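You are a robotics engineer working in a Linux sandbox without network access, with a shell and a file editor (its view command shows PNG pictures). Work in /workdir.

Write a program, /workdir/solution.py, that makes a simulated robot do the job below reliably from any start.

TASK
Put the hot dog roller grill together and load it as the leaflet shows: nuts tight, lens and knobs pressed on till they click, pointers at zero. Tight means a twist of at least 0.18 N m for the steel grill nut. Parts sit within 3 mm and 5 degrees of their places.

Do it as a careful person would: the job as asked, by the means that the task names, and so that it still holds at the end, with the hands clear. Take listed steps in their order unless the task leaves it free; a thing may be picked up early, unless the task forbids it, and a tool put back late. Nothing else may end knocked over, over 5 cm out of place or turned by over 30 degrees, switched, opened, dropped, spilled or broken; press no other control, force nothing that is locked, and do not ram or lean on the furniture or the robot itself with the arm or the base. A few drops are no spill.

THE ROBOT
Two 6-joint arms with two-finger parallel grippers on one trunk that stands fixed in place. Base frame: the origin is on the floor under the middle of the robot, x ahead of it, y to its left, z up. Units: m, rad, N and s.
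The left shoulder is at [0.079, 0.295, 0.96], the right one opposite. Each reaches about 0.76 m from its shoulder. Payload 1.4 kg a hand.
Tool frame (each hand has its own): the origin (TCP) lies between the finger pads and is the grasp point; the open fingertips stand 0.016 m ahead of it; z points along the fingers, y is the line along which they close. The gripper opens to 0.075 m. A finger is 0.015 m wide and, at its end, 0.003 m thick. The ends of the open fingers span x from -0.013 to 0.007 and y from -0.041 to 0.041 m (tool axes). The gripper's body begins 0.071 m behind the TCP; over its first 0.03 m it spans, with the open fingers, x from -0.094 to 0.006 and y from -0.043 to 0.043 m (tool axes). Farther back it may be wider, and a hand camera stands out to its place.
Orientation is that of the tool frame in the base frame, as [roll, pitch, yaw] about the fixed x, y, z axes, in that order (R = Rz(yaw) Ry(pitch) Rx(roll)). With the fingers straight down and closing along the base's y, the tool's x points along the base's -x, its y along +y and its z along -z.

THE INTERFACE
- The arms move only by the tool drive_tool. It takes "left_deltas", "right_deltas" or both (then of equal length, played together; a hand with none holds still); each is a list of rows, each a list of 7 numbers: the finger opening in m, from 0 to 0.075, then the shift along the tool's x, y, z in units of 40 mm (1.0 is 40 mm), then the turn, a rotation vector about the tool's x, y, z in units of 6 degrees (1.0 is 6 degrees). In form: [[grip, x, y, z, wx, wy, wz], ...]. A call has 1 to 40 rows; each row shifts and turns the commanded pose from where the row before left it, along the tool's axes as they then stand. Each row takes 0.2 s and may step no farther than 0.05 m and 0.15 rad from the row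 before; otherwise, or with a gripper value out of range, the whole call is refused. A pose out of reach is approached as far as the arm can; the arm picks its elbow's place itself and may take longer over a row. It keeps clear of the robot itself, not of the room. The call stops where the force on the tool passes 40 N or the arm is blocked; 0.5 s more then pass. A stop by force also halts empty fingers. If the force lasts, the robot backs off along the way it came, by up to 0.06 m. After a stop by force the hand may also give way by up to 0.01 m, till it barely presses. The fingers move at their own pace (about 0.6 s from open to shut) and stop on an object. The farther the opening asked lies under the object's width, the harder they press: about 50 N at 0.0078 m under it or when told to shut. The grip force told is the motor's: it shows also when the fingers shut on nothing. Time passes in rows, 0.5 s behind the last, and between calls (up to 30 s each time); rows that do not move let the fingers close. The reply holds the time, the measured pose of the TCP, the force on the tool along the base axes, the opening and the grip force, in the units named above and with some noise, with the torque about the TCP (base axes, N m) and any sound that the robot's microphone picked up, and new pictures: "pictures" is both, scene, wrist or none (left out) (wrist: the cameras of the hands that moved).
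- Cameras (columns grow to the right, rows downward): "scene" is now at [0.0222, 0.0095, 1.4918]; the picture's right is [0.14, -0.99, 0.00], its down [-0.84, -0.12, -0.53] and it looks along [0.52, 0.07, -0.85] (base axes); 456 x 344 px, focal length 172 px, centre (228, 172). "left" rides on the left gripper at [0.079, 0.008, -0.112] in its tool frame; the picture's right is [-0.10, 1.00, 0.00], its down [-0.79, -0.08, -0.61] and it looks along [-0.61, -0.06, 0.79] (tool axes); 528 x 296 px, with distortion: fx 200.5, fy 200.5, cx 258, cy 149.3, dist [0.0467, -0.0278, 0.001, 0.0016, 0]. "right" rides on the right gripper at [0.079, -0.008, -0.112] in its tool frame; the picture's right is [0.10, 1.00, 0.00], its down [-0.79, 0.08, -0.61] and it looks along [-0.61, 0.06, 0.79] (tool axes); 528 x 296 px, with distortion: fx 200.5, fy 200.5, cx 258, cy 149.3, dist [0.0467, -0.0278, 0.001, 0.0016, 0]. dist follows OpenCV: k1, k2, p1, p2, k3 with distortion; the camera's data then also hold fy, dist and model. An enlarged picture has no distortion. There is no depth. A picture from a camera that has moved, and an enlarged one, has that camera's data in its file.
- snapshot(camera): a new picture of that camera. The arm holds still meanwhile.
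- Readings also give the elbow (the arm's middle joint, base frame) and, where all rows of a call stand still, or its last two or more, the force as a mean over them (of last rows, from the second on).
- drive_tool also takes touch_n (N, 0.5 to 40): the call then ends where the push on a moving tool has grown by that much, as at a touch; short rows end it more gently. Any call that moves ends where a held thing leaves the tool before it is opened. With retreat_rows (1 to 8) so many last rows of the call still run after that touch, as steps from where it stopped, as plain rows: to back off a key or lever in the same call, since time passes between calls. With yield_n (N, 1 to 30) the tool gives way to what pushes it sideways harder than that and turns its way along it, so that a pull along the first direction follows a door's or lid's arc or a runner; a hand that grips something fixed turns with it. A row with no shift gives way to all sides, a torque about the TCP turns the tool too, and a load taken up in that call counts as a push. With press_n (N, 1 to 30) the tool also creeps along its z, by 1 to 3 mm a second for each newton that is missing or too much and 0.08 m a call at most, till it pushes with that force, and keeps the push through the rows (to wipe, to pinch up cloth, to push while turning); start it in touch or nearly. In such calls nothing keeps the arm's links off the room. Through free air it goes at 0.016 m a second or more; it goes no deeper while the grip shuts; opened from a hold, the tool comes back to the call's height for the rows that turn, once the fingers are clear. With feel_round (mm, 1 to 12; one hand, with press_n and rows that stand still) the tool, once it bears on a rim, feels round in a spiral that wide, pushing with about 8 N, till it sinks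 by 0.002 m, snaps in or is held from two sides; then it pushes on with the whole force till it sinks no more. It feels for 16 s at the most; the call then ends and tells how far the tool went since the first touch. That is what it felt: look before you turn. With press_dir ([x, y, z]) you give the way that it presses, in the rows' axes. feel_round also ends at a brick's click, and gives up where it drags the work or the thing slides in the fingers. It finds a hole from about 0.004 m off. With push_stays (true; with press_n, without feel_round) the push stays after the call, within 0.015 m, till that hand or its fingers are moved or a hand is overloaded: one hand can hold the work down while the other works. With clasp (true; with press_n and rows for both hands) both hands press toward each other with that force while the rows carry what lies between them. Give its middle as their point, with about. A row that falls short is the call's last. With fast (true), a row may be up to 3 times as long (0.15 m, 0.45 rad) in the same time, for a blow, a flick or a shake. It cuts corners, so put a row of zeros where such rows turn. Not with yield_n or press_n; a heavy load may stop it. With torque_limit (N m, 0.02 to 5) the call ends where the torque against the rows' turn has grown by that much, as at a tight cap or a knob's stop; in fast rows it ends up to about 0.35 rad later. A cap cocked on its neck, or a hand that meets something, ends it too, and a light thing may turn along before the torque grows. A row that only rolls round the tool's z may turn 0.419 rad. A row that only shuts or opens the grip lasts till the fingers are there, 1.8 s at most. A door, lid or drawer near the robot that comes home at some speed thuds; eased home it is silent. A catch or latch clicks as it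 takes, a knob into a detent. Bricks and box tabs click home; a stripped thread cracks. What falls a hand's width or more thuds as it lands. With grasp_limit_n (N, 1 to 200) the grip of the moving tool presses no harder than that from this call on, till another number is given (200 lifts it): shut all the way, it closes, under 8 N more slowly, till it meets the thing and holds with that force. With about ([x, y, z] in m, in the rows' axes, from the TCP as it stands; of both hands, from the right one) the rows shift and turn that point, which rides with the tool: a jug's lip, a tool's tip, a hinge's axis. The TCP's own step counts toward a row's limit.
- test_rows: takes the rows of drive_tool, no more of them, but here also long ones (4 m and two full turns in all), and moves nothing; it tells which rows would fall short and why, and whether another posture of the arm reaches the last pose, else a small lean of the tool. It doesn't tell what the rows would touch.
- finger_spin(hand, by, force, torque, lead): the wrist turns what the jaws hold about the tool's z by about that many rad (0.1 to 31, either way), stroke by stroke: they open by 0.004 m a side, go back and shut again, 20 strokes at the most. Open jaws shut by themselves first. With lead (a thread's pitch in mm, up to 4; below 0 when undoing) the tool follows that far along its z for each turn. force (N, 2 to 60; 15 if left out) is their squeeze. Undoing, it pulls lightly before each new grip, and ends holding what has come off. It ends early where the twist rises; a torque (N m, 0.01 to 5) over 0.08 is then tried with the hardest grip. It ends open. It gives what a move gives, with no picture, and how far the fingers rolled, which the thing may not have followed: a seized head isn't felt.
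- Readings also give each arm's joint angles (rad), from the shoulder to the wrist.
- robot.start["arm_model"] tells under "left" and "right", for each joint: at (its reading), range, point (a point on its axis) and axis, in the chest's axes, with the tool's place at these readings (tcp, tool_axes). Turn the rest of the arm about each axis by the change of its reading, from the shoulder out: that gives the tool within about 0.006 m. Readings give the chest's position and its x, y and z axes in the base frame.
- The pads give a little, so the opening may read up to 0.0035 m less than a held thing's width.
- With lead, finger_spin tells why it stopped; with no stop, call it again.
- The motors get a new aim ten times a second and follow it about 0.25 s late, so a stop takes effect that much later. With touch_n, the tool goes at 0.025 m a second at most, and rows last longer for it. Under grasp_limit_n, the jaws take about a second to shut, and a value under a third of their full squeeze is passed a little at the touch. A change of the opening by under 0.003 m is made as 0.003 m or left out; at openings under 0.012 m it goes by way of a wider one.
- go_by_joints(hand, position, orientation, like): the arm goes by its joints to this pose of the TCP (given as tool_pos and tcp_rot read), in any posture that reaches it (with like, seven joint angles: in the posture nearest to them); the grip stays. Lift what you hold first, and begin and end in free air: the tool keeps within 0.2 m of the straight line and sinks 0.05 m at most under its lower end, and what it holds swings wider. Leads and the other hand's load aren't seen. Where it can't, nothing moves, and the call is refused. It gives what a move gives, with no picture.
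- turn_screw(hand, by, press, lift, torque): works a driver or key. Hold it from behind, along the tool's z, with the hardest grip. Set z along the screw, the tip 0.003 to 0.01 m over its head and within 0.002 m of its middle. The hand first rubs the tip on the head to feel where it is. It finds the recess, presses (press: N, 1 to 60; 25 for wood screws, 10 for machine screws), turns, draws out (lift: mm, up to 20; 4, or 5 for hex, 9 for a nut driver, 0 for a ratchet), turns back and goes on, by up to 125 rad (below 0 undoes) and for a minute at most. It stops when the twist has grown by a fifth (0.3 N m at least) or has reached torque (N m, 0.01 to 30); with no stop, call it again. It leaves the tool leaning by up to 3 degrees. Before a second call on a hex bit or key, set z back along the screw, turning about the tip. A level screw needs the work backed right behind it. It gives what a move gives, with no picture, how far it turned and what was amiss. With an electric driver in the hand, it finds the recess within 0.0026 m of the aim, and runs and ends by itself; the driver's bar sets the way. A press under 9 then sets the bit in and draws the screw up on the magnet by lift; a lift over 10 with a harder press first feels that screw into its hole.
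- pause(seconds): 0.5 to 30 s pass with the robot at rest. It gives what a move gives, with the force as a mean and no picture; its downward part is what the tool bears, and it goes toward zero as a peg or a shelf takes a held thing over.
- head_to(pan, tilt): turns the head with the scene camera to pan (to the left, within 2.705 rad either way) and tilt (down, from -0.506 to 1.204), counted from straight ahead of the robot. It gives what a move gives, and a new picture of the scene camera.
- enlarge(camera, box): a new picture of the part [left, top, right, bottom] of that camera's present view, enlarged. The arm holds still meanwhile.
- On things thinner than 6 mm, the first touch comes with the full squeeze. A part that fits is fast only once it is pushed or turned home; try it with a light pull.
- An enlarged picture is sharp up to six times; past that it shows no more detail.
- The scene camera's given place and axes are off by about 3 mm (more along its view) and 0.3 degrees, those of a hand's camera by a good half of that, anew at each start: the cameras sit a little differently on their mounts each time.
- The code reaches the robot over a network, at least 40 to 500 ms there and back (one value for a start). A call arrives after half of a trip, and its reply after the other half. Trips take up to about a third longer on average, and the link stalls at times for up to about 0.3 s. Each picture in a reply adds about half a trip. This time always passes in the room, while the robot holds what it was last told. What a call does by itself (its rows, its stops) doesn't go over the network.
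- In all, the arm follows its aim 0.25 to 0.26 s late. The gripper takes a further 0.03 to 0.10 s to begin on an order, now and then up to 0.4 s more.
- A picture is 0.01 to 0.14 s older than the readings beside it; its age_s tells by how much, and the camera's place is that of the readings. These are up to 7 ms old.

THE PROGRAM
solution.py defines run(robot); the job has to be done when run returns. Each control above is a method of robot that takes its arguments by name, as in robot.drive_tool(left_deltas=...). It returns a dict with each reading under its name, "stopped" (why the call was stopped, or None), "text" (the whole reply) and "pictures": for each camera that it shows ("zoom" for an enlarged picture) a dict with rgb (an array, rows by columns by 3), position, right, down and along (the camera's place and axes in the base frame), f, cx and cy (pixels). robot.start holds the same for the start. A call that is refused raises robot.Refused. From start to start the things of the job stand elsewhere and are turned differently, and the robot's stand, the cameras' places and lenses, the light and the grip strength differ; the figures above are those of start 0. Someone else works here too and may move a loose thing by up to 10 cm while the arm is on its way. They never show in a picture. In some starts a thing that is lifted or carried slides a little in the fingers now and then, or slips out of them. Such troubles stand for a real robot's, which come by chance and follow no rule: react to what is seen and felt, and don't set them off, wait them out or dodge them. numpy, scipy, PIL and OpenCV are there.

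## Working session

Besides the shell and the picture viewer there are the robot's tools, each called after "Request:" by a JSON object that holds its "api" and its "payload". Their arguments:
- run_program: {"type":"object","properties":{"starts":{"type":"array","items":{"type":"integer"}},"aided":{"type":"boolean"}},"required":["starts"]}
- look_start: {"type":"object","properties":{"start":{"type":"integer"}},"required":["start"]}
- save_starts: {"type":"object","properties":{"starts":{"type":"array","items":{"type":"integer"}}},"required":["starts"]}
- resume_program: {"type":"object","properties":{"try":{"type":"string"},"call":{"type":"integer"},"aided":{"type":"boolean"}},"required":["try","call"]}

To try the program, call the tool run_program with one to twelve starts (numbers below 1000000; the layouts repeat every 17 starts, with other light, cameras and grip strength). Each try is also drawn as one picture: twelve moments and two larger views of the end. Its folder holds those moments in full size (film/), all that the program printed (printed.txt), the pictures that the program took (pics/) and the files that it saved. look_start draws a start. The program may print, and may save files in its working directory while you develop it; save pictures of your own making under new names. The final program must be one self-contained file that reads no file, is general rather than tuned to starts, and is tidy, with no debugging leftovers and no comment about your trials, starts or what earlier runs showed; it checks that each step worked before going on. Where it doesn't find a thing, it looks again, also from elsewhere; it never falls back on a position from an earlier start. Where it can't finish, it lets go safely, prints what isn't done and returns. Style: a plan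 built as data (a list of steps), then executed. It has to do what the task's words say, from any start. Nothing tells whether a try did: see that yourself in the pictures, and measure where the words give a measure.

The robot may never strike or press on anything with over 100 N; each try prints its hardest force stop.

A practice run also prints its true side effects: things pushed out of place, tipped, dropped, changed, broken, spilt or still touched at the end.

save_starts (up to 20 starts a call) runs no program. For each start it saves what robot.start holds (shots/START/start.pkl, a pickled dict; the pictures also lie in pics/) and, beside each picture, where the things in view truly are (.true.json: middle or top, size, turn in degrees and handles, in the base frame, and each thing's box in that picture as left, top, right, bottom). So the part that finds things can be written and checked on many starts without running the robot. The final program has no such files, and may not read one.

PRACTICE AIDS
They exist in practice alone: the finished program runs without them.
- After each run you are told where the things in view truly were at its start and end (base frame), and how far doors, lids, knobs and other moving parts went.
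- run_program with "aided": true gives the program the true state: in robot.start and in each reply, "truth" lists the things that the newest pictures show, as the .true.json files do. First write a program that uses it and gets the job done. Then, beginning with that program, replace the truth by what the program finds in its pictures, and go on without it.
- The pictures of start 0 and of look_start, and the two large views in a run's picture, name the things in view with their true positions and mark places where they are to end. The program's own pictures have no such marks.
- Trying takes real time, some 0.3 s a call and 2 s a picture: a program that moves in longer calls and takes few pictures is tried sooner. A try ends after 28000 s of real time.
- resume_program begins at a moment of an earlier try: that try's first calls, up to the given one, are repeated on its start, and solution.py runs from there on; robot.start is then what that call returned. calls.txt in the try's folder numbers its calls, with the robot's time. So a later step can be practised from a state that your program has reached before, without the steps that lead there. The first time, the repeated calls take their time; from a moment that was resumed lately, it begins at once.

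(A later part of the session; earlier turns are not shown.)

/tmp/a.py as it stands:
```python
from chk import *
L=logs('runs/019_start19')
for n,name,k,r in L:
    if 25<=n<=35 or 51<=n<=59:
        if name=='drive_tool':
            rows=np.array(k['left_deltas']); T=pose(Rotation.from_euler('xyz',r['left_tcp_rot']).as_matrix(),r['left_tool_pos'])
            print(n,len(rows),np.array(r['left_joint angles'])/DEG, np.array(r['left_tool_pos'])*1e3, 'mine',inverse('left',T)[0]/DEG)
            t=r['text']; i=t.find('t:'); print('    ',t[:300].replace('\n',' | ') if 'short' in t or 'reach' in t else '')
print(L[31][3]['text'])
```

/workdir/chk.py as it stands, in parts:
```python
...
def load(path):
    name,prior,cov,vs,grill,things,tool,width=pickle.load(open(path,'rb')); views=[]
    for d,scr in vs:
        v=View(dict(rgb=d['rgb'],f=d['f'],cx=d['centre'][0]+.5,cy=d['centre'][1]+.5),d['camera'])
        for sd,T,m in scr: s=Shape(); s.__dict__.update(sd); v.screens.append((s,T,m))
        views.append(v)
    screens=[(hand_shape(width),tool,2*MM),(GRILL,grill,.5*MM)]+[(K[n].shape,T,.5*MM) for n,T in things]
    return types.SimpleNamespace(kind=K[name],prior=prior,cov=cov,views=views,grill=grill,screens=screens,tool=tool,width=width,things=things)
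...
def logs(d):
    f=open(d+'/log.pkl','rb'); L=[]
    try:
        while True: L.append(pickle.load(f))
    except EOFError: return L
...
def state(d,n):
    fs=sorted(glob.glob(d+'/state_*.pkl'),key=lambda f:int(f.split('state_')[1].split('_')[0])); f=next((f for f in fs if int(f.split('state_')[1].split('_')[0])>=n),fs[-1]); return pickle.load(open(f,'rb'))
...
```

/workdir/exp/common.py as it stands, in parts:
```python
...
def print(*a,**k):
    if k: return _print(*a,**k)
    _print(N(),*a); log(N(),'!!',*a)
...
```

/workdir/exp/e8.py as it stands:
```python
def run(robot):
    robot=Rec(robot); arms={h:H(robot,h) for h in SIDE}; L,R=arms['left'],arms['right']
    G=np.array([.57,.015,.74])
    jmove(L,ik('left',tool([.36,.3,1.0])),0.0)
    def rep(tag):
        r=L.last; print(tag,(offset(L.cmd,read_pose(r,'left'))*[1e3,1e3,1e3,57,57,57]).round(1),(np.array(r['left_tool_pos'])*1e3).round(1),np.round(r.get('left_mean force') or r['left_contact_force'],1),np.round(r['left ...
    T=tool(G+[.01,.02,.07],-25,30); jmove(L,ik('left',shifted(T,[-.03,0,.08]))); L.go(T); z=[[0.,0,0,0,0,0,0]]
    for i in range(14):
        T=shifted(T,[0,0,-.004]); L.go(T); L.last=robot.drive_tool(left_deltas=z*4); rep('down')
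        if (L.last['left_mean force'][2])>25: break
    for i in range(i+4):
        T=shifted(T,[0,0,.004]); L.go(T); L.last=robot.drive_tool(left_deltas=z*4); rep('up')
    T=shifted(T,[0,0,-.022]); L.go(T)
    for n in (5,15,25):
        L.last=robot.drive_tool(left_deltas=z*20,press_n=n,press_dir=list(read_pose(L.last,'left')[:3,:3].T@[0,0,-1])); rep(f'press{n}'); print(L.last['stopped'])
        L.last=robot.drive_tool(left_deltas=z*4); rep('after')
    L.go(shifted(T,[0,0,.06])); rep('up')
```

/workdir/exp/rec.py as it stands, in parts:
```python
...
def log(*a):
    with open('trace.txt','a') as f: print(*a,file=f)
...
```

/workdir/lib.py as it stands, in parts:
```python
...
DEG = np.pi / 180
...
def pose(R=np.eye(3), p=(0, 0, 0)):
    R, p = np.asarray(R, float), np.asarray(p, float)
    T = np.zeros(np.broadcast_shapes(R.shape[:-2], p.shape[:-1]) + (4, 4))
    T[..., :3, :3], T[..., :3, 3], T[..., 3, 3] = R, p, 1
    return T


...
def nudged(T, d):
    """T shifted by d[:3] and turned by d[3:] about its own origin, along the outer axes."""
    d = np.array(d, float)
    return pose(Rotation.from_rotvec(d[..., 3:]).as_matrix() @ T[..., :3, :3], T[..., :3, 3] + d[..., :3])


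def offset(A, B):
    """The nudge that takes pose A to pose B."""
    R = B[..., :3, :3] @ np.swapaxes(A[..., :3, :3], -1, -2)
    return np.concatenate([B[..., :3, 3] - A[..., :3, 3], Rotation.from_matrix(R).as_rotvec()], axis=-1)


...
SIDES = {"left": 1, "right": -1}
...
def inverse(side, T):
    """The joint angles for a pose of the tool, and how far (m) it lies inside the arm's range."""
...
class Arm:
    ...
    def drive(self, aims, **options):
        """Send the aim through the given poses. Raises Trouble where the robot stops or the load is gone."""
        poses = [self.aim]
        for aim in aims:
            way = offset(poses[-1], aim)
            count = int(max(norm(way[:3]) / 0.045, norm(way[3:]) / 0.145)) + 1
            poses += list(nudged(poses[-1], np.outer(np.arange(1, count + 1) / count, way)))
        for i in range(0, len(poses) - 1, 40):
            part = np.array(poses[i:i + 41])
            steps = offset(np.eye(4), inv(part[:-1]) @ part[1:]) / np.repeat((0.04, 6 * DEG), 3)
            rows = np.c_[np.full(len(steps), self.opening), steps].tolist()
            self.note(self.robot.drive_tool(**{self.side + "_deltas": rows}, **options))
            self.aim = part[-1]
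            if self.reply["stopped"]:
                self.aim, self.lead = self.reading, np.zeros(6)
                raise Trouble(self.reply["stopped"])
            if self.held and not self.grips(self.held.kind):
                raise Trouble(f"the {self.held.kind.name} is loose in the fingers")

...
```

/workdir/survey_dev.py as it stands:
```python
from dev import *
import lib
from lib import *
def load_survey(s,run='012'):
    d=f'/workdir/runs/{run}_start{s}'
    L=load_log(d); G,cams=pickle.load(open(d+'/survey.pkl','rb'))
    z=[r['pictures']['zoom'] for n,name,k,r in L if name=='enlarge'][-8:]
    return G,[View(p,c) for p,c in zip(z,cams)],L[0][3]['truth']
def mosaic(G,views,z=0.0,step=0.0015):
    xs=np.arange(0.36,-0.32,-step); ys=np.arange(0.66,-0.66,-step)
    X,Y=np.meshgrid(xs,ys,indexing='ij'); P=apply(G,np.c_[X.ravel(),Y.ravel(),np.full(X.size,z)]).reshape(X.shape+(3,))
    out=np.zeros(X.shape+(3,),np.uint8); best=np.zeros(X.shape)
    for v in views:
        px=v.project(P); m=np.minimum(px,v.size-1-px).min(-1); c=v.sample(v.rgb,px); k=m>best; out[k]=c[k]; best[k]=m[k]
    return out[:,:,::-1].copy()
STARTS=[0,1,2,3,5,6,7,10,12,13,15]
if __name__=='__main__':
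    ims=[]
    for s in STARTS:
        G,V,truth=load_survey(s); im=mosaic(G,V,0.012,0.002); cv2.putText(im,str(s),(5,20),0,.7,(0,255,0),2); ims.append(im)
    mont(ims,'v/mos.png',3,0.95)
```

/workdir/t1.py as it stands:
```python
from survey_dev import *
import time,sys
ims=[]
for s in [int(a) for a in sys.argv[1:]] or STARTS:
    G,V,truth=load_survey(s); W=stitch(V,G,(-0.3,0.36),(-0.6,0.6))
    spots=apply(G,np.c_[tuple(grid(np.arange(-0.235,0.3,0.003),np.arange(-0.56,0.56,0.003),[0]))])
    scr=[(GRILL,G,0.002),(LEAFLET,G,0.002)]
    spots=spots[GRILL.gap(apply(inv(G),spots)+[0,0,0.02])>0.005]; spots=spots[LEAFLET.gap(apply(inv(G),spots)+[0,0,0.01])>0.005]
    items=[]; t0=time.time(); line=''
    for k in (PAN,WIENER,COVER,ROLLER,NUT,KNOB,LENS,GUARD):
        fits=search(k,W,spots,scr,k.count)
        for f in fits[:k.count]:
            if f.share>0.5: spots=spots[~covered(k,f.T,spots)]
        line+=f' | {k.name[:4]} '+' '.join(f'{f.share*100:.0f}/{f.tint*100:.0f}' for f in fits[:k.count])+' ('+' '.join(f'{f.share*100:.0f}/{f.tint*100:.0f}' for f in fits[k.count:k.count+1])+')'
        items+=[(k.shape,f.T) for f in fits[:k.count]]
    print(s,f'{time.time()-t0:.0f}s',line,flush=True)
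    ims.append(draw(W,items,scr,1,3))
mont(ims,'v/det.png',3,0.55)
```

```bash
cd /workdir && echo $PYTHONPATH; cp /tmp/a.py ./t1.py; python3 t1.py
```

```text
25 17 [ 12.2   69.5    0.    51.91  21.08 108.12  77.58] [697.  173.1 775.6] mine [ 12.25  69.38  52.16  20.93 108.1   77.66]
     
27 2 [ 12.38  78.9    0.    36.73  27.5  108.69  77.98] [713.1 169.7 757.9] mine [ 12.37  78.7   37.02  27.36 108.64  78.03]
     
28 1 [ 12.61  78.72   0.    37.01  25.78 109.21  78.21] [718.3 166.9 762.4] mine [ 12.66  78.73  36.88  25.91 109.24  78.25]
     
29 1 [ 12.49  78.78   0.    37.18  26.13 109.21  78.21] [716.  169.  758.6] mine [ 12.53  78.73  37.37  26.06 109.23  78.28]
     
30 2 [ 12.89  87.89   0.    21.6   33.4  109.32  78.32] [721.6 163.5 742.7] mine [ 12.89  88.24  21.04  33.78 109.29  78.42]
     
31 1 [ 12.78  90.18   0.    20.28  34.61 109.21  78.32] [713.8 165.4 723. ] mine [ 12.89  90.13  20.49  34.52 109.3   78.34]
     
32 5 [ 13.58  74.43   0.    46.7   18.91 109.49  79.01] [711.3 158.  763.1] mine [ 13.61  74.3   46.87  18.76 109.54  79.12]
     
33 7 [ 14.38  66.18   0.    64.97   6.3  111.1   81.02] [690.  158.1 765.2] mine [ 14.42  66.15  65.06   6.35 111.04  80.92]
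     
34 7 [ 15.93  61.48   0.    77.98   2.81 111.21  81.02] [643.3 154.7 740.8] mine [ 15.88  61.46  78.06   2.82 111.16  80.95]
     
35 1 [ 15.7   61.31   0.    78.21   2.92 111.1   80.9 ] [643.1 156.3 741.2] mine [ 15.73  61.29  78.32   2.73 111.14  80.92]
     
51 35 [ 12.2   68.7    0.    59.19  12.49 109.61  76.2 ] [693.  178.4 757.8] mine [ 12.29  68.6   59.36  12.35 109.63  76.22]
     
53 3 [ 13.12  76.49   0.    47.78  15.81 111.61  77.92] [710.2 170.6 740. ] mine [ 13.13  76.47  47.78  15.93 111.64  77.97]
     
54 1 [ 13.29  77.52   0.    44.4   18.11 112.01  78.21] [714.7 168.2 745.9] mine [ 13.35  77.45  44.42  18.2  112.09  78.23]
     
55 1 [ 13.29  77.92   0.    42.91  19.42 111.9   78.21] [715.8 167.4 747.4] mine [ 13.36  77.97  42.86  19.46 111.94  78.26]
     
56 2 [ 13.41  85.6    0.    30.6   24.81 111.78  78.5 ] [723.2 164.  730.6] mine [ 13.46  85.56  30.68  24.74 111.83  78.5 ]
     
57 1 [ 13.41  85.6    0.    29.39  22.57 111.73  78.5 ] [735.  160.9 744.8] mine [ 13.47  85.34  29.96  22.28 111.77  78.54]
     
58 5 [ 13.92  73.68   0.    50.88   6.19 112.47  79.98] [734.8 157.3 779.5] mine [ 13.92  73.65  50.99   6.04 112.47  79.97]
     
59 6 [ 14.78  69.33   0.    65.2    2.98 113.27  79.81] [687.9 161.  739.1] mine [ 14.83  69.28  65.31   2.93 113.32  79.81]
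     
t: 92.1
left_tool_pos: [0.7138, 0.1654, 0.723]
left_tcp_rot: [-2.564, 0.391, -1.775]
left_contact_force: [0.1, 0.7, 0.3]
left_moment: [-0.01, 0.01, 0.01]
left_gripper_width: 0.0
left_gripper_force: 39.1
left_joint angles: [0.223, 1.574, 0.0, 0.354, 0.604, 1.906, 1.367]
left_elbow: [0.337, 0.2371, 0.959]
right_tool_pos: [0.1462, -0.4332, 0.9992]
right_tcp_rot: [-3.141, 0.039, 2.142]
right_contact_force: [0.3, -0.2, 0.1]
right_moment: [0.0, 0.01, -0.04]
right_gripper_width: 0.0749
right_gripper_force: 0.0
right_joint angles: [-0.997, -0.297, 0.0, 1.995, 1.407, 1.571, 0.003]
right_elbow: [0.0291, -0.2521, 1.212]
left joints allow a turn about the tool's z of: [0.0, -0.524]
chest position: [-0.0, 0.0001, 0.9599]
chest axes: [[1.0, 0.0, 0.0], [0.0, 1.0, 0.0], [0.0, 0.0, 1.0]]
head pan, tilt: [1.517, 0.916]
```

```bash
cd /workdir && cat > t1.py <<'E'
from chk import *
L=logs('runs/019_start19')
def rd(r): return pose(Rotation.from_euler('xyz',r['left_tcp_rot']).as_matrix(),r['left_tool_pos'])
A=rd(L[0][3])
for n,name,k,r in L[:62]:
    if name=='drive_tool' and 'left_deltas' in k:
        for row in k['left_deltas']: A=A@nudged(np.eye(4),np.array(row[1:])*np.repeat((0.04,6*DEG),3))
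        if r['stopped']: A=rd(r)
        if n>=21: 
            q,room=inverse('left',A); print(n,'aim',A[:3,3]*1e3,q/DEG,f'room {room*1e3:.1f}','read-aim',offset(A,rd(r))*U, r['left_joint angles'][3]/DEG)
st=state('runs/019_start19',60); print(st['arms'][0]['x'][:6]/DEG, st['arms'][0]['x'][12:18]*U)
E
python3 t1.py
```

```text
21 aim [352.32 322.13 895.01] [  7.05 -15.34 145.53  15.05  98.19 -52.13] room 51.4 read-aim [ 0.18 -0.33  0.09 -0.41  0.22  0.54] 145.01561794761136
23 aim [387.56 322.48 915.25] [-10.82   1.43 119.65  38.63  88.48  53.22] room 86.1 read-aim [-1.16  0.12  0.25  0.4  -0.25 -0.31] 120.09195385942056
25 aim [697.79 172.82 772.77] [ 12.34  70.01  51.57  20.92 108.41  77.57] room 27.8 read-aim [-0.79  0.28  2.83 -0.3   0.02 -0.03] 51.909976238852586
27 aim [716.   166.98 759.82] [ 12.68  78.5   37.68  25.78 109.16  78.2 ] room 11.2 read-aim [-2.9   2.72 -1.92 -0.05  1.22 -0.14] 36.72659466788577
28 aim [717.22 164.97 760.32] [ 12.89  78.78  37.19  25.67 109.43  78.36] room 10.7 read-aim [ 1.08  1.93  2.08 -0.1  -0.07  0.04] 37.01307356545118
29 aim [715.34 164.94 757.89] [ 12.91  78.7   37.69  25.64 109.36  78.31] room 11.2 read-aim [ 0.66  4.06  0.71 -0.05  0.16  0.28] 37.18496090399043
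30 aim [724.02 160.7  745.2 ] [ 13.13  87.54  22.46  32.09 109.51  78.48] room 1.5 read-aim [-2.42  2.8  -2.5   0.09  0.99  0.06] 21.600508876432034
31 aim [725.29 160.09 747.26] [ 13.15  87.22  22.88  31.55 109.48  78.44] room 1.6 read-aim [-11.49   5.31 -24.26   0.71   3.46   0.08] 20.28270594763114
32 aim [706.51 155.83 755.79] [ 13.93  74.95  46.4   19.99 109.73  79.25] room 20.8 read-aim [ 4.79  2.17  7.31 -0.4  -1.32  0.11] 46.69606030316209
33 aim [673.98 154.17 749.59] [ 14.97  66.54  65.29   9.85 110.42  80.05] room 51.3 read-aim [16.02  3.93 15.61 -1.17 -4.27  1.57] 64.97341396783534
34 aim [642.37 151.19 743.64] [ 16.25  60.96  78.55   2.54 111.26  81.07] room 64.4 read-aim [ 0.93  3.51 -2.84  0.08  0.32  0.22] 77.97955591730503
35 aim [644.5  153.85 746.05] [ 15.94  60.9   78.     3.14 111.21  81.01] room 64.5 read-aim [-1.4   2.45 -4.85  0.08  0.31  0.1 ] 78.20873903535737
36 aim [643.1 156.3 741.2] [ 15.73  61.29  78.32   2.73 111.14  80.92] room 64.7 read-aim [ 0.4   0.9   0.6   0.06 -0.01  0.11] 78.20873903535737
37 aim [647.67 157.7  771.78] [ 15.48  58.03  76.78   7.48 111.1   80.79] room 64.9 read-aim [-1.17  0.7  -4.78  0.05  0.2   0.12] 77.00552766558265
38 aim [146.05 433.77 998.2 ] [-57.3  -17.19 114.59  80.21  89.95  -0.  ] room 13.5 read-aim [ 0.75  1.53  0.8   0.43 -0.11  0.38] 114.30508012859924
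41 aim [699.29 168.35 774.61] [  11.17   69.86   51.86   25.93   74.5  -111.61] room 11.1 read-aim [-0.79  4.75  2.19  0.43  0.68  0.58] 51.27972266420868
43 aim [716.19 159.55 758.74] [  11.51   79.19   36.58   31.98   74.11 -112.44] room 9.7 read-aim [-1.29  4.15  0.06  0.47  0.74  0.55] 35.408791739084876
44 aim [716.64 156.63 758.28] [  11.66   79.08   37.18   31.02   73.79 -112.52] room 9.5 read-aim [-0.24  4.87  0.12  0.28  0.26  0.6 ] 37.414144022042755
45 aim [716.33 155.22 758.17] [  11.78   79.37   36.52   31.57   73.77 -112.54] room 9.5 read-aim [-0.13  4.28  0.13  0.08  0.15  0.52] 37.18496090399043
46 aim [724.36 148.91 745.83] [  12.24   88.64   20.34   38.37   74.04 -112.16] room 0.8 read-aim [ -9.76   4.89 -19.53   0.56   2.7    0.18] 20.68377640422272
47 aim [739.7 149.2 780.4] [  11.91   86.04   20.48   36.43   73.91 -112.13] room 0.9 read-aim [0. 0. 0. 0. 0. 0.] 20.798367963248882
48 aim [739.7 149.2 780.4] [  11.91   86.04   20.48   36.43   73.91 -112.13] room 0.9 read-aim [-1.3   0.2  -2.9   0.05  0.33  0.01] 21.084846860814295
49 aim [739.7 149.2 780.4] [  11.91   86.04   20.48   36.43   73.91 -112.13] room 0.9 read-aim [-1.4   0.2  -3.    0.05  0.33  0.01] 21.084846860814295
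50 aim [726.8 163.5 822.9] [  10.78   68.32   48.48   23.54   73.26 -112.99] room 8.7 read-aim [0. 0. 0. 0. 0. 0.] 48.41493368855456
51 aim [703.   176.13 775.01] [ 12.5   67.59  59.22  10.51 110.41  76.24] room 40.0 read-aim [-10.     2.27 -17.21   0.09   3.07  -0.32] 59.186540237014036
53 aim [718.76 167.21 756.98] [ 13.35  75.36  47.67  14.58 112.07  78.09] room 22.4 read-aim [ -8.56   3.39 -16.98   0.35   2.59  -0.15] 47.78468011391065
54 aim [724.17 164.82 765.27] [ 13.45  76.15  44.37  16.69 112.1   78.33] room 18.3 read-aim [ -9.47   3.38 -19.37   0.72   2.82   0.02] 44.4042291226388
55 aim [726.53 164.15 771.85] [ 13.39  75.82  43.83  17.03 111.86  78.36] room 17.6 read-aim [-10.73   3.25 -24.45   0.96   3.52   0.02] 42.91453885529866
56 aim [737.56 159.2  759.86] [ 13.58  82.68  32.82  20.73 111.88  78.58] room 7.1 read-aim [-14.36   4.8  -29.26   1.13   4.65   0.03] 30.59594625998596
57 aim [740.37 158.03 759.79] [ 13.61  83.87  30.7   21.18 111.83  78.63] room 5.6 read-aim [ -5.37   2.87 -14.99   0.45   1.8    0.04] 29.392734890211234
58 aim [716.42 157.35 759.89] [ 14.35  73.66  51.71  10.67 112.65  78.9 ] room 28.0 read-aim [18.38 -0.05 19.61 -2.23 -5.39  0.98] 50.8786522076171
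59 aim [690.72 157.05 754.03] [ 15.08  67.61  65.82   2.82 113.18  79.41] room 52.3 read-aim [ -2.82   3.95 -14.93   0.14   1.12   0.6 ] 65.20259708588767
60 aim [672.34 154.49 757.14] [ 15.89  63.41  73.83  -0.76 113.78  80.  ] room 66.3 read-aim [ -4.24   3.31 -17.74   0.3    1.9    0.28] 72.88023154064071
61 aim [673.33 154.32 760.08] [ 15.88  63.21  73.45  -0.18 113.77  79.99] room 66.3 read-aim [ -6.43   4.08 -20.08   0.47   2.35   0.26] 72.82293576112762
[ 0.02 -0.01 -0.09 -4.05 -1.04  0.65] [-18.97   2.89   1.45  -0.13  -0.21  -0.01]
```

```bash
cd /workdir && cat > t1.py <<'E'
from chk import *
for d in sorted(glob.glob('runs/01[5-9]_*')):
    fs=sorted(glob.glob(d+'/state_*.pkl'),key=lambda f:int(f.split('state_')[1].split('_')[0]))
    if len(fs)<3: continue
    for f in (fs[1],fs[-1]):
        st=pickle.load(open(f,'rb')); print(d[5:],f.split('state_')[1][:9].ljust(9),*[' '.join(f'{v:5.1f}' for v in np.r_[a['x'][:6]/DEG,(a['x'][12:18]*U)[:3]])+' |' for a in st['arms']],offset(np.eye(4),st['fix'])[:3]*1e3)
E
python3 t1.py; grep -n "SEE" runs/019_start19/trace.txt | head -24 | cut -c1-200
```

```text
015_start3 57_roller   0.0   0.0   0.0   0.0   0.0   0.0   0.0   0.0   0.0 |   0.3   0.1   0.5   0.4   1.8  -1.6  -2.6  -0.1   3.0 | [ 0.89  3.02 -3.71]
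015_start3 92_roller   0.0   0.7  -1.0   5.5   0.0  -1.5  11.4   0.0  -2.0 |   0.3   0.1   0.5   0.4   1.8  -1.6  -2.6  -0.1   3.0 | [ 0.89  3.02 -3.71]
015_start7 48_roller   0.0   0.0   0.0   0.0   0.0   0.0   0.0   0.0   0.0 |   0.2   0.9  -0.4   1.9   1.3   2.4   3.8   1.1   1.3 | [0.24 0.09 0.68]
015_start7 109_rolle   0.2   0.4   0.4  -0.4   1.3   0.3  -1.2   2.5   5.4 |   0.2   0.9  -0.4   1.9   1.3   2.4   3.8   1.1   1.3 | [0.24 0.09 0.68]
015_start9 72_roller   0.0   0.0   0.0   0.0   0.0   0.0   0.0   0.0   0.0 |  -0.3   0.1   0.6   0.7  -0.8  -0.8   4.4  -1.6   1.3 | [ 1.25 -0.08 -1.95]
015_start9 257_cover  -0.3   0.7  -0.1  -3.3  -0.8   5.5 -15.4   0.0   3.7 |  -0.3   0.1   0.6   0.7  -0.8  -0.8   4.4  -1.6   1.3 | [ 1.25 -0.08 -1.95]
016_start10 69_nuthel   0.0  -0.2   1.1  -3.0   0.7  -0.8 -10.2  -3.7   2.4 |   0.0   0.0   0.0   0.0   0.0   0.0   0.0   0.0   0.0 | [ 2.05 -0.79 -2.78]
016_start10 85_nuton.   0.0  -0.0   0.9  -2.9   0.6  -0.9 -10.9  -3.4   2.4 |   0.0   0.0   0.0   0.0   0.0   0.0   0.0   0.0   0.0 | [ 2.05 -0.79 -2.78]
017_start2 109_rolle   0.3   0.4  -0.3  -4.1  -0.9   0.8 -17.2   7.0   0.7 |   0.0   0.0   0.0   0.0   0.0   0.0   0.0   0.0   0.0 | [-2.24 -3.31 -2.27]
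017_start2 177_rolle   0.2   0.1   0.0  -4.4  -1.2   0.7 -16.7   6.4   2.1 |   0.0   0.0   0.0   0.0   0.0   0.0   0.0   0.0   0.0 | [-2.24 -3.31 -2.27]
017_start6 50_roller   0.0   0.0   0.0   0.0   0.0   0.0   0.0   0.0   0.0 |  -0.0  -0.3   0.3  -1.8  -0.3  -2.3  -5.2  -1.2   2.5 | [ 1.99 -4.98 -3.67]
017_start6 819_right  -0.3   0.6  -0.4  -2.1  -0.8  -0.5 -10.6  -0.7   1.7 |  -0.0  -0.3   0.3  -1.8  -0.3  -2.3  -5.2  -1.2   2.5 | [ 1.99 -4.98 -3.67]
017_start7 252_rolle   0.0   0.0   0.0   0.0   0.0   0.0   0.0   0.0   0.0 |   0.4  -0.3   0.5   1.6   1.2   3.0   8.6  -0.2  -1.3 | [0.24 0.07 0.67]
017_start7 291_rolle   0.1   0.4   0.1   0.3   1.4   0.2  -1.6   1.1   2.9 |   0.4  -0.3   0.5   1.6   1.2   3.0   8.6  -0.2  -1.3 | [0.24 0.07 0.67]
019_start17 73_roller   0.0   0.0   0.0   0.0   0.0   0.0   0.0   0.0   0.0 |  -0.3   0.8   0.0   3.5   0.0  -1.6   4.3   1.8   0.8 | [-1.4   3.15  0.53]
019_start17 840_end.p   0.5   0.7   0.1   1.6   1.6  -0.6   1.5  -0.3   1.4 |  -0.3   1.2  -0.0   3.2  -0.2  -1.6   4.2   1.3   2.3 | [-1.4   3.15  0.53]
019_start19 100_rolle   0.0  -0.0  -0.1  -4.1  -1.0   0.6 -19.0   2.9   1.5 |   0.0   0.0   0.0   0.0   0.0   0.0   0.0   0.0   0.0 | [0.81 1.62 3.35]
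019_start19 988_end.p  -0.2   0.7  -0.1  -4.3  -1.5   0.5 -18.7   2.4   1.1 |  -0.4   0.5  -0.2   2.2  -1.3  -4.5   5.0   0.2   2.1 | [0.81 1.62 3.35]
019_start23 51_roller   0.0   0.0   0.0   0.0   0.0   0.0   0.0   0.0   0.0 |  -0.1  -0.4   0.6  -2.0  -0.2  -2.4 -15.2   1.0   4.4 | [ 1.77 -0.2  -5.  ]
019_start23 1253_end.  -0.1   1.2  -0.4  -2.3  -0.9  -0.3 -19.5   2.5   3.9 |  -0.2  -0.4   0.6  -1.8  -0.5  -2.5 -15.6   2.7   2.9 | [ 1.77 -0.2  -5.  ]
019_start24 76_roller   0.0   0.0   0.0   0.0   0.0   0.0   0.0   0.0   0.0 |   0.2   0.1   0.1   1.9   1.2   2.9   4.1   1.2   0.1 | [-0.12  1.01 -0.79]
019_start24 856_end.p   0.3   0.6   0.1   0.0   1.0   0.4  -2.1   2.1   2.0 |   0.2  -0.0   0.3   1.7   1.0   3.1   4.7   1.1  -0.3 | [-0.12  1.01 -0.79]
8:#18 SEE l fingers ok share 0.84 n 126 off [-1.9 -0.2 1.5 -0.1 0.0 0.0] sd [0.19 0.13 0.22 0.10 0.22 0.29] tool [0.0 -0.0 0.0 -0.0 -0.0 -0.0] 0.0s
9:#19 SEE l grill ok share 0.72 n 457 off [-21.6 3.7 -17.4 1.0 4.8 -0.2] sd [0.32 0.18 0.34 0.14 0.17 0.10] tool [-0.7 0.6 9.8 -1.0 -4.8 0.2] 1.0s
10:#20 SEE l grill ok share 0.74 n 827 off [0.0 0.1 0.2 0.1 0.1 0.0] sd [0.12 0.07 0.12 0.05 0.06 0.04] tool [-0.3 0.2 -0.2 -0.1 -0.1 -0.0] 0.1s
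12:#22 SEE l grill ok share 0.78 n 654 off [4.3 2.1 -1.4 0.1 -0.0 0.1] sd [0.19 0.13 0.15 0.07 0.06 0.04] tool [-4.2 -1.6 1.4 -0.1 0.0 -0.0] 0.1s
14:#24 SEE l grill ok share 0.75 n 819 off [-0.3 -2.4 0.6 -0.2 0.0 -0.1] sd [0.11 0.09 0.12 0.07 0.07 0.05] tool [0.2 1.7 -0.7 0.2 -0.0 0.2] 0.1s
17:#26 SEE l pan ok share 0.63 n 219 off [5.4 2.3 7.6 -0.1 -0.8 0.6] sd [0.93 0.26 0.50 0.18 0.16 0.20] tool [-3.7 -0.6 -6.6 0.0 0.6 -0.2] 0.4s
34:#42 SEE l pan ok share 0.63 n 163 off [6.2 0.5 3.1 0.1 -0.2 -1.1] sd [0.31 0.78 0.81 0.39 0.26 0.24] tool [-1.7 -0.4 -2.5 -0.0 0.3 0.0] 0.3s
46:#52 SEE l pan ok share 0.74 n 186 off [1.1 2.3 0.5 -0.2 -0.3 1.7] sd [0.99 0.27 0.36 0.14 0.12 0.21] tool [-0.5 -0.6 -0.3 0.1 0.1 -0.1] 0.4s
63:#67 SEE l pan ok share 0.81 n 192 off [1.8 1.2 0.7 -0.3 -0.1 -0.2] sd [0.96 0.29 0.30 0.13 0.11 0.26] tool [-0.4 -0.2 -0.6 0.1 0.1 -0.0] 0.4s
80:#82 SEE l pan ok share 0.68 n 202 off [2.1 1.3 0.2 -0.3 -0.1 0.0] sd [0.82 0.46 0.35 0.13 0.15 0.28] tool [-0.3 -0.3 -0.2 0.1 0.1 -0.0] 0.4s
114:#102 SEE l roller ok share 0.88 n 122 off [-2.7 0.4 -0.6 -0.2 0.3 -0.2] sd [0.16 0.15 0.58 0.37 0.36 0.10] tool [1.1 0.5 0.4 0.1 -0.2 0.0] 0.3s
122:#110 SEE l roller ok share 0.61 n 104 off [0.1 0.2 -0.4 -0.8 0.8 0.2] sd [0.22 0.25 1.30 1.19 1.20 0.19] tool [0.0 0.0 -0.0 -0.0 0.0 0.0] 0.3s
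124:#112 SEE l roller ok share 0.53 n 109 off [0.1 -0.2 0.9 -0.2 -0.4 -0.1] sd [0.21 0.21 1.50 1.20 1.17 0.16] tool [-0.0 0.0 0.0 0.0 0.0 0.0] 0.3s
125:#112 SEE l grill ok share 0.75 n 452 off [-0.9 0.6 0.7 0.3 0.2 -0.1] sd [0.15 0.16 0.21 0.08 0.10 0.05] tool [0.4 -0.0 -0.9 -0.2 -0.1 0.1] 0.1s
130:#117 SEE l roller ok share 0.58 n 107 off [0.1 -0.1 0.4 -0.3 -0.3 -0.1] sd [0.22 0.19 1.40 1.16 1.14 0.15] tool [0.0 0.0 0.0 0.0 -0.0 0.0] 0.3s
131:#117 SEE l grill ok share 0.77 n 401 off [0.1 -0.3 0.0 -0.0 -0.0 -0.1] sd [0.15 0.14 0.19 0.07 0.09 0.04] tool [-0.2 0.4 -0.0 0.0 0.0 0.1] 0.1s
147:#133 SEE l grill ok share 0.75 n 415 off [-1.6 1.9 -0.8 0.1 0.2 0.1] sd [0.14 0.13 0.18 0.07 0.08 0.05] tool [1.2 -1.6 0.7 -0.1 -0.2 -0.1] 0.1s
153:#136 SEE l roller ok share 0.76 n 127 off [-1.7 1.1 -0.3 -0.0 0.2 -0.2] sd [0.16 0.15 0.52 0.35 0.35 0.12] tool [0.5 0.1 0.2 0.0 -0.1 0.0] 0.3s
161:#144 SEE l roller ok share 0.70 n 102 off [0.0 0.1 0.3 -0.3 0.3 0.2] sd [0.22 0.27 1.37 1.25 1.26 0.18] tool [-0.0 0.0 0.0 0.0 0.0 0.0] 0.3s
163:#146 SEE l roller ok share 0.61 n 103 off [-0.1 0.0 0.8 0.1 0.1 -0.0] sd [0.22 0.18 1.43 1.22 1.20 0.13] tool [-0.0 0.0 0.0 0.0 -0.0 -0.0] 0.3s
164:#146 SEE l grill ok share 0.75 n 464 off [-1.3 -0.4 0.3 0.1 0.2 -0.2] sd [0.15 0.15 0.24 0.09 0.08 0.05] tool [0.7 0.6 -0.3 -0.1 -0.2 0.2] 0.1s
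169:#151 SEE l roller ok share 0.56 n 103 off [0.0 -0.0 0.1 -0.1 -0.1 0.0] sd [0.19 0.17 1.40 1.18 1.19 0.11] tool [0.0 0.0 0.0 0.0 -0.0 0.0] 0.3s
170:#151 SEE l grill ok share 0.77 n 421 off [0.4 -0.1 0.1 0.0 -0.1 0.0] sd [0.14 0.14 0.20 0.07 0.08 0.05] tool [-0.3 0.1 -0.1 -0.0 0.1 -0.0] 0.1s
185:#166 SEE l grill ok share 0.74 n 442 off [-0.8 -0.2 0.3 0.0 0.1 -0.1] sd [0.14 0.14 0.19 0.08 0.08 0.05] tool [0.5 0.2 -0.3 -0.0 -0.1 0.1] 0.1s
```

```bash
cd /workdir && grep -l go_by_joints exp/* *.py; cat > t1.py <<'E'
from chk import *
rows=[]
for d in sorted(glob.glob('runs/01[2-9]_*')):
  if not glob.glob(d+'/log.pkl'): continue
  L=logs(d)
  for h in SIDES:
    def rd(r): return pose(Rotation.from_euler('xyz',r[h+'_tcp_rot']).as_matrix(),r[h+'_tool_pos'])
    A=rd(L[0][3]); stopped=False; last=None
    for n,name,k,r in L:
        if name=='drive_tool' and h+'_deltas' in k:
            for row in k[h+'_deltas']: A=A@nudged(np.eye(4),np.array(row[1:])*np.repeat((0.04,6*DEG),3))
            if r['stopped']: print(d,n,h,r['stopped'][:110]); A=rd(r); stopped=True
            q,room=inverse(h,A)
            if not stopped and q[2]<40*DEG: rows.append((q[2]/DEG,d[5:],n,h[0],q[1]/DEG,(inverse(h,rd(r))[0]-q)/DEG,np.array(r[h+'_contact_force'])))
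rows.sort(key=lambda r:r[0]); print(len(rows))
for r in rows[:45]: print(f'{r[0]:.1f}',*r[1:4],f'{r[4]:.0f}',r[5][:4].round(1),r[6])
E
python3 t1.py | cut -c1-190
```

```text
runs/015_start3 99 left stopped in row 5 (left hand): the held thing left the tool; the commanded pose is now the measured one
runs/017_start6 485 left stopped in row 22 (left hand): the held thing left the tool; the commanded pose is now the measured one
runs/017_start6 612 left stopped in row 20 (left hand): the held thing left the tool; the commanded pose is now the measured one
runs/017_start6 621 left stopped in row 22 (left hand): the held thing left the tool; the commanded pose is now the measured one
runs/017_start6 1017 right stopped in row 17 (right hand): the held thing left the tool; the commanded pose is now the measured one
runs/017_start6 1074 right stopped in row 21 (right hand): the held thing left the tool; the commanded pose is now the measured one
runs/017_start6 1131 right stopped in row 4 (right hand): the held thing left the tool; the commanded pose is now the measured one
runs/017_start6 1207 right stopped in row 22 (right hand): the held thing left the tool; the commanded pose is now the measured one
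runs/017_start6 1208 right stopped in row 1 (right hand): the held thing left the tool; the commanded pose is now the measured one
runs/017_start7 318 left stopped in row 5 (left hand): the arm was blocked; the commanded pose is now the measured one
runs/017_start7 340 left stopped in row 5 (left hand): the arm was blocked; the commanded pose is now the measured one
runs/017_start7 362 left stopped in row 5 (left hand): the arm was blocked; the commanded pose is now the measured one
runs/017_start7 436 left stopped in row 4 (left hand): the arm was blocked; the commanded pose is now the measured one
runs/019_start17 371 left stopped in row 10 (left hand): the torque grew by the amount asked; the commanded pose is now the measured one
runs/019_start17 470 right stopped in row 10 (right hand): the torque grew by the amount asked; the commanded pose is now the measured on
runs/019_start19 47 left stopped in row 1 (left hand): the arm was blocked; the commanded pose is now the measured one
runs/019_start19 50 left stopped in row 5 (left hand): the arm was blocked; the commanded pose is now the measured one
runs/019_start19 459 left stopped in row 12 (left hand): the torque grew by the amount asked; the commanded pose is now the measured one
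runs/019_start19 550 left stopped in row 10 (left hand): the torque grew by the amount asked; the commanded pose is now the measured one
runs/019_start19 584 left stopped in row 3 (left hand): the torque grew by the amount asked; the commanded pose is now the measured one
runs/019_start23 430 left stopped in row 11 (left hand): the torque grew by the amount asked; the commanded pose is now the measured one
runs/019_start23 526 right stopped in row 4 (right hand): the torque grew by the amount asked; the commanded pose is now the measured one
runs/019_start24 400 left stopped in row 10 (left hand): the torque grew by the amount asked; the commanded pose is now the measured one
runs/019_start24 494 right stopped in row 10 (right hand): the torque grew by the amount asked; the commanded pose is now the measured on
runs/019_start24 771 right stopped in row 4 (right hand): the held thing left the tool; the commanded pose is now the measured one
runs/019_start24 784 right stopped in row 10 (right hand): the held thing left the tool; the commanded pose is now the measured one
539
20.1 017_start6 230 l 93 [-0.2  1.3  0.5  0.9] [-2.3  0.   1. ]
20.1 017_start7 32 r 76 [ -9.2 -20.   22.2 -20.5] [-3.4 -3.  -1.8]
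20.1 017_start7 34 r 79 [ -6.5 -23.1  29.2 -14.1] [-0.3 -0.8 -1. ]
20.1 017_start7 35 r 86 [ -5.  -34.3  44.  -26.8] [1.7 0.5 7.1]
20.1 017_start7 36 r 86 [ -5.2 -33.7  43.8 -26.4] [-0.5 -2.6  2.3]
20.1 017_start7 37 r 85 [ -5.4 -33.3  43.7 -26.4] [ 0.4 -1.9  3.1]
20.1 017_start7 39 r 85 [ -5.8 -32.9  43.8 -26. ] [-0.9 -3.6  1.1]
20.1 017_start7 40 r 84 [ -5.9 -32.6  43.7 -25.7] [ 0.  -3.1  1.4]
20.1 017_start7 41 r 84 [ -6.1 -32.5  43.7 -25.2] [ 3.7 -0.9  0.6]
20.1 017_start7 42 r 83 [ -6.3 -32.   43.5 -24.8] [-1.6 -2.8  0.9]
20.1 017_start7 43 r 83 [ -6.3 -31.8  43.2 -24.2] [-0.6 -2.  -1.2]
20.1 017_start7 44 r 83 [ -6.4 -31.8  43.4 -24.2] [-0.4 -2.3 -0.3]
20.1 017_start7 45 r 83 [ -6.4 -32.1  43.5 -24.3] [ 3.3  0.  -0.4]
20.1 017_start7 46 r 84 [ -6.3 -33.7  45.3 -25.7] [ 1.  -2.4  1.1]
20.1 017_start7 47 r 84 [ -6.3 -33.9  45.  -25.4] [ 0.7 -0.8  1.6]
20.1 017_start7 48 r 84 [ -6.1 -34.5  45.4 -25.7] [-0.4 -2.8  0.7]
20.1 017_start7 49 r 85 [ -6.  -35.1  45.9 -26.2] [ 0.6 -2.2  4.4]
20.1 017_start7 50 r 85 [ -5.8 -35.5  46.2 -26.3] [-0.3 -2.2  3.7]
20.1 017_start7 51 r 81 [ -6.2 -31.4  42.6 -23.7] [-2.4 -1.5 -2.7]
20.1 017_start7 53 r 82 [ -6.2 -31.9  43.2 -24.4] [-1.7 -2.1 -0.8]
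20.1 017_start7 54 r 86 [ -3.3 -34.9  43.4 -20.3] [-0.6 -0.9  0.9]
20.1 017_start7 55 r 85 [ -3.2 -33.8  42.2 -18.5] [-0.1 -0.5 -1.5]
20.1 017_start7 56 r 85 [ -3.4 -33.4  42.2 -18.1] [-0.2 -0.2 -2.1]
20.1 017_start7 58 r 85 [ -3.2 -32.6  40.3 -16.1] [-2.4 -1.2 -1.5]
20.1 017_start7 59 r 85 [ -3.4 -32.2  40.2 -16.1] [-1.1 -0.6 -1.2]
20.1 017_start7 60 r 84 [ -3.4 -31.4  39.  -14.4] [-1.7  0.1 -2.1]
20.1 017_start7 61 r 84 [ -3.6 -30.8  37.8 -12.8] [-3.6 -2.3 -2.8]
20.1 017_start7 62 r 84 [ -3.7 -30.   36.4 -11.2] [-2.1 -2.2 -1.8]
20.1 017_start7 63 r 83 [ -3.6 -29.5  35.5  -9.9] [-1.8 -1.5 -2.1]
20.1 017_start7 64 r 84 [ -3.8 -29.8  35.8 -10.1] [-0.3  0.2 -0.4]
20.1 017_start7 65 r 84 [ -3.8 -30.   36.4 -10.5] [ 0.6 -0.1 -1.1]
20.1 017_start7 66 r 84 [ -3.9 -30.4  37.4 -11.1] [-0.5  0.  -1.7]
20.1 017_start7 67 r 84 [ -3.9 -30.6  37.7 -11.4] [-0.1  0.1 -1.8]
20.1 017_start7 68 r 85 [ -4.  -31.1  38.7 -12.3] [ 2.   2.4 -1. ]
20.1 017_start7 69 r 85 [ -4.  -31.2  39.4 -12.8] [ 1.5 -0.2 -1.4]
20.1 017_start7 70 r 85 [ -4.1 -32.1  41.  -14.3] [ 1.5 -0.2 -1.1]
20.1 017_start7 71 r 86 [ -4.2 -32.3  41.4 -14.6] [ 0.9  0.8 -0.7]
20.1 017_start7 72 r 86 [ -4.4 -33.3  42.9 -15.6] [-0.9 -0.2 -1.6]
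20.1 017_start7 73 r 83 [ -4.1 -28.8  35.3  -9.2] [-0.5 -1.1 -0.7]
20.1 017_start7 75 r 83 [ -4.  -29.3  35.5  -9.5] [ 0.3 -0.7 -1.4]
20.1 017_start7 76 r 86 [ -3.5 -31.2  39.6 -13.8] [-0.8  0.6 -2.3]
20.1 017_start7 77 r 86 [ -3.5 -31.   39.7 -13.4] [-0.4  0.  -1.7]
20.1 017_start7 78 r 86 [ -3.5 -30.4  39.  -12.2] [ 1.4  0.3 -2.8]
20.1 017_start7 80 r 85 [ -3.5 -30.1  38.8 -12.1] [ 0.  -0.9 -1.3]
20.1 017_start7 81 r 85 [ -3.5 -29.6  37.9 -10.6] [-0.2  0.2 -2.1]
```

```bash
cd /workdir && sed -i "s/  if not glob.glob(d+'\/log.pkl'): continue/  if not glob.glob(d+'\/log.pkl') or d.endswith(('017_start7','014_start7')): continue/; s/print(d,n,h,r\['stopped'\]\[:110\]); //" t1.py && python3 t1.py | cut -c1-120 | head -42; for s in 17 23 24; do echo == $s; grep -E "STOPPED| swing" runs/019_start$s/trace.txt | awk '/STOPPED/{print; n=7; next} n>0{print; n--}' | cut -c1-110 | head -24; done
```

```text
372
20.1 017_start6 230 l 93 [-0.2  1.3  0.5  0.9] [-2.3  0.   1. ]
20.1 019_start23 239 l 93 [-0.5 -0.9  1.4 -1. ] [ 2.3 -0.7 -1.8]
20.3 019_start19 46 l 89 [-0.2  0.8  1.2  0.7] [-0.3  0.8  0.7]
21.7 019_start23 238 l 93 [-0.4  1.1 -1.6  1.6] [1.4 0.7 0.4]
22.5 019_start19 30 l 88 [-0.2  0.7 -1.4  1.7] [-1.6  0.   0.1]
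22.6 017_start2 29 l 88 [-0.3  2.8 -1.1  2. ] [ 0.2 -0.8 -0.8]
22.9 019_start19 31 l 87 [-0.3  2.9 -2.4  3. ] [0.1 0.7 0.3]
23.0 017_start2 28 l 88 [-0.3  1.  -1.5  1.7] [ 0.  -0.6  0.3]
23.2 017_start6 229 l 92 [-0.2 -0.7  2.2 -0.3] [ 2.  -0.2 -0.9]
27.7 017_start6 843 r 66 [ 0.4  0.2 -1.7  0.4] [ 0.6  0.1 -1.2]
28.6 019_start24 358 l 64 [ 0.  -0.  -0.5  0.4] [-2.7  1.9 -0.8]
29.7 019_start17 271 l 77 [ 0.1  1.6 -2.2  2.1] [-0.9 -0.2 -0.2]
29.7 015_start9 231 l 83 [ 0.9 -3.4  2.8 -0.2] [ 0.  -3.1  4.7]
30.9 019_start17 265 l 78 [ 0.1  0.9 -2.3  1.1] [-1.8 -0.8 -0.4]
31.3 019_start23 282 l 85 [-0.5 -1.9  3.2 -2.1] [-2.5  0.6  1.2]
31.3 019_start24 331 l 66 [ 0.2 -0.2 -0.6  0.2] [-1.6  2.  -0.1]
31.4 019_start17 419 r 62 [ 0.2  0.4 -1.7  0.9] [-3.2 -0.3  0.4]
31.6 019_start24 277 l 64 [ 0.   0.6 -0.3  1.4] [-2.2  3.1 -2.5]
31.7 019_start23 427 l 68 [-1.  -5.6  9.7 -5.9] [-2.9  1.7 -0.7]
31.9 019_start23 429 l 67 [-1.2 -6.  10.4 -6.7] [-2.6  1.4  0. ]
31.9 015_start9 232 l 82 [ 0.6 -2.3  1.3 -0.5] [-0.2 -2.7  3.9]
32.0 019_start23 425 l 67 [-1.1 -5.7 10.1 -6. ] [-3.9  2.2  0. ]
32.3 019_start17 273 l 64 [-0.1  3.  -4.8  3.2] [-2.4  2.5 -0.2]
32.4 019_start23 281 l 84 [-0.5 -2.   3.3 -2.2] [-3.  -0.3  0.3]
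32.4 019_start23 423 l 67 [-1.1 -5.5  9.9 -5.9] [-2.7  1.4 -0.3]
32.6 019_start23 387 l 63 [-0.8 -3.9  7.1 -4.3] [-3.5  2.8  0.2]
32.7 019_start23 253 l 84 [-0.6 -0.7  0.2 -0.8] [ 3.4  0.1 -0.9]
32.9 019_start17 263 l 75 [ 0.4 -1.1  0.7 -0.2] [-2.8 -1.1  0.5]
33.0 019_start17 266 l 80 [ 0.2  0.9 -2.5  1.5] [ 4.2  0.2 -0.4]
33.2 016_start10 70 l 62 [ 0.1 -0.4 -0.2  0.6] [ 2.3 -1.7 -0.1]
33.2 017_start6 289 l 65 [ 0.1 -0.6  1.   0.3] [0.1 0.3 0.7]
33.4 019_start17 268 l 80 [ 0.2  1.2 -3.1  2. ] [-1.7 -0.9 -0.8]
33.4 019_start23 421 l 67 [-1.  -5.7  9.9 -6.2] [-1.8  0.7 -0.3]
33.7 015_start9 233 l 81 [ 0.3 -2.7  2.9 -2.6] [ 1.1 -1.8  2.7]
33.7 019_start17 267 l 80 [ 0.2  0.8 -1.6  1. ] [1.7 1.1 1.3]
33.9 019_start24 279 l 64 [-0.   0.6 -0.9  1.7] [ 0.5  0.4 -0.1]
33.9 019_start23 268 l 83 [-0.5 -1.7  2.9 -2.2] [0.1 0.4 0.4]
34.1 019_start24 245 l 85 [ 0.  -1.2  2.1 -1.1] [-2.9 -1.   0.5]
34.2 019_start23 267 l 83 [-0.5 -1.3  1.7 -1.1] [-1.   0.4  0.4]
34.2 019_start17 269 l 79 [ 0.3  1.4 -2.2  1. ] [-2.9  0.   1.4]
34.2 019_start17 270 l 79 [ 0.1  1.4 -2.5  1.2] [ 0.1  0.2 -0.8]
== 17
#371 STOPPED stopped in row 10 (left hand): the torque grew by the amount asked; the commanded pose is now the
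#394  swing l q [-58 -19 116 80 90 0] miss [4.2 3.4 2.6 -0.2 -0.0 -0.7] t 815
#395  swing r q [51 49 77 15 90 3] miss [-0.8 0.6 -4.9 0.2 -0.1 0.2] t 822
#404  swing r q [23 43 66 33 97 12] miss [3.7 -0.1 -1.4 0.2 -0.9 -0.3] t 838
#419  swing r q [15 63 30 65 60 -55] miss [-0.9 -1.4 -4.3 0.1 0.4 0.0] t 860
#470 STOPPED stopped in row 10 (right hand): the torque grew by the amount asked; the commanded pose is now th
#498  swing r q [-57 -16 113 80 90 -1] miss [-3.9 6.2 -3.4 0.2 0.2 -1.1] t 1125
#499  swing l q [41 40 92 32 101 41] miss [-0.8 -1.2 3.2 -0.3 -0.1 -0.6] t 1131
#506  swing l q [33 47 70 41 86 -4] miss [-0.6 -2.1 0.3 -0.1 0.1 -1.0] t 1142
#526  swing l q [34 55 54 54 88 1] miss [-2.4 -0.6 2.2 0.3 0.1 -0.7] t 1166
#541  swing l q [38 27 114 18 92 13] miss [1.0 1.8 4.1 -0.2 -0.5 -0.8] t 1188
#549  swing l q [29 41 80 39 98 29] miss [0.3 -2.2 1.8 -0.1 -0.3 -0.4] t 1200
#597  swing l q [29 42 78 41 98 29] miss [-2.3 -0.5 0.6 0.2 -0.0 -1.0] t 1263
== 23
#430 STOPPED stopped in row 11 (left hand): the torque grew by the amount asked; the commanded pose is now the
#456  swing l q [-57 -18 115 80 90 1] miss [2.8 3.9 0.2 -0.3 -0.3 -0.7] t 1062
#457  swing r q [51 61 59 22 91 3] miss [-0.4 2.0 -1.4 0.2 -0.3 0.2] t 1069
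#465  swing r q [22 44 69 29 98 11] miss [3.3 1.1 2.8 0.2 -0.7 -0.3] t 1085
#480  swing r q [14 58 43 55 59 -45] miss [0.4 -1.1 -0.6 0.1 0.1 0.2] t 1108
#526 STOPPED stopped in row 4 (right hand): the torque grew by the amount asked; the commanded pose is now the
#545  swing r q [-56 -15 113 79 90 -0] miss [-10.5 8.3 2.8 0.1 0.3 -1.8] t 1367
#546  swing l q [39 41 89 37 103 38] miss [0.2 0.2 -0.1 0.1 -0.5 -0.7] t 1372
#554  swing l q [34 51 64 47 91 4] miss [0.6 0.9 1.2 0.2 -0.3 -0.7] t 1385
#569  swing l q [34 53 59 50 91 0] miss [-0.1 -0.8 3.3 -0.4 -0.1 -0.9] t 1405
#582  swing l q [47 49 74 44 104 43] miss [-1.7 0.7 5.3 0.0 -0.7 -0.7] t 1425
#589  swing l q [30 45 73 47 100 29] miss [2.4 1.4 1.2 -0.1 -0.1 -0.7] t 1437
#632  swing l q [29 46 73 47 101 30] miss [0.4 0.7 1.9 -0.1 -0.1 -1.1] t 1496
== 24
#400 STOPPED stopped in row 10 (left hand): the torque grew by the amount asked; the commanded pose is now the
#425  swing l q [-57 -19 116 80 90 1] miss [3.1 4.3 1.0 -0.5 0.2 -0.7] t 833
#426  swing r q [53 48 79 15 90 -0] miss [3.5 -0.7 -1.6 -0.1 -0.1 -0.1] t 839
#436  swing r q [22 46 64 35 95 8] miss [5.4 -3.2 3.0 0.1 -1.0 -0.7] t 856
#451  swing r q [14 59 40 58 54 -59] miss [0.6 -4.4 -2.9 -0.1 0.6 -0.0] t 877
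#494 STOPPED stopped in row 10 (right hand): the torque grew by the amount asked; the commanded pose is now th
#529  swing r q [-57 -15 113 79 90 -1] miss [-6.9 8.0 -0.7 0.4 0.3 -1.5] t 1130
#530  swing l q [37 41 88 34 101 36] miss [-0.8 0.8 -0.7 0.1 0.1 -0.7] t 1136
#539  swing l q [34 48 69 43 90 5] miss [0.2 0.6 -1.1 -0.3 0.2 -1.0] t 1149
#558  swing l q [34 50 64 46 89 1] miss [-1.9 0.5 1.1 -0.3 0.2 -1.2] t 1172
#571  swing l q [38 42 87 50 89 -63] miss [-0.4 0.3 -1.2 -0.2 0.3 -1.0] t 1192
#581  swing l q [23 54 58 68 89 84] miss [0.9 1.6 0.8 -0.1 0.3 -0.5] t 1210
#600  swing l q [28 48 66 51 89 1] miss [-0.4 -0.3 2.7 -0.2 -0.3 -1.2] t 1237
#771 STOPPED stopped in row 4 (right hand): the held thing left the tool; the commanded pose is now the measur
#775  swing r q [-57 -17 115 80 90 0] miss [-0.2 -0.6 2.0 -0.4 -0.4 -0.2] t 1510
#777  swing r q [4 19 124 11 90 1] miss [-0.5 1.0 -2.6 -0.2 0.2 0.1] t 1515
#784 STOPPED stopped in row 10 (right hand): the held thing left the tool; the commanded pose is now the measu
#787  swing r q [-57 -17 114 80 90 -0] miss [-1.5 1.6 -0.7 0.3 0.2 -0.3] t 1533
#789  swing r q [-4 19 124 11 87 -6] miss [-1.2 1.7 -3.6 0.0 0.2 0.4] t 1538
#799  swing r q [-57 -17 115 80 90 0] miss [-1.4 0.8 1.7 -0.3 -0.3 -0.3] t 1554
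#801  swing r q [-4 19 124 10 87 -6] miss [-1.4 2.0 -2.6 0.2 0.5 0.4] t 1560
#810  swing r q [-57 -17 115 80 90 -0] miss [-1.4 -0.3 1.7 -0.3 -0.2 -0.7] t 1575
#812  swing r q [-3 18 127 3 87 -5] miss [-1.2 0.7 -2.7 0.0 0.3 0.2] t 1580
#822  swing r q [-57 -17 114 80 90 0] miss [-2.1 0.5 -0.1 0.1 0.1 -0.3] t 1596
```

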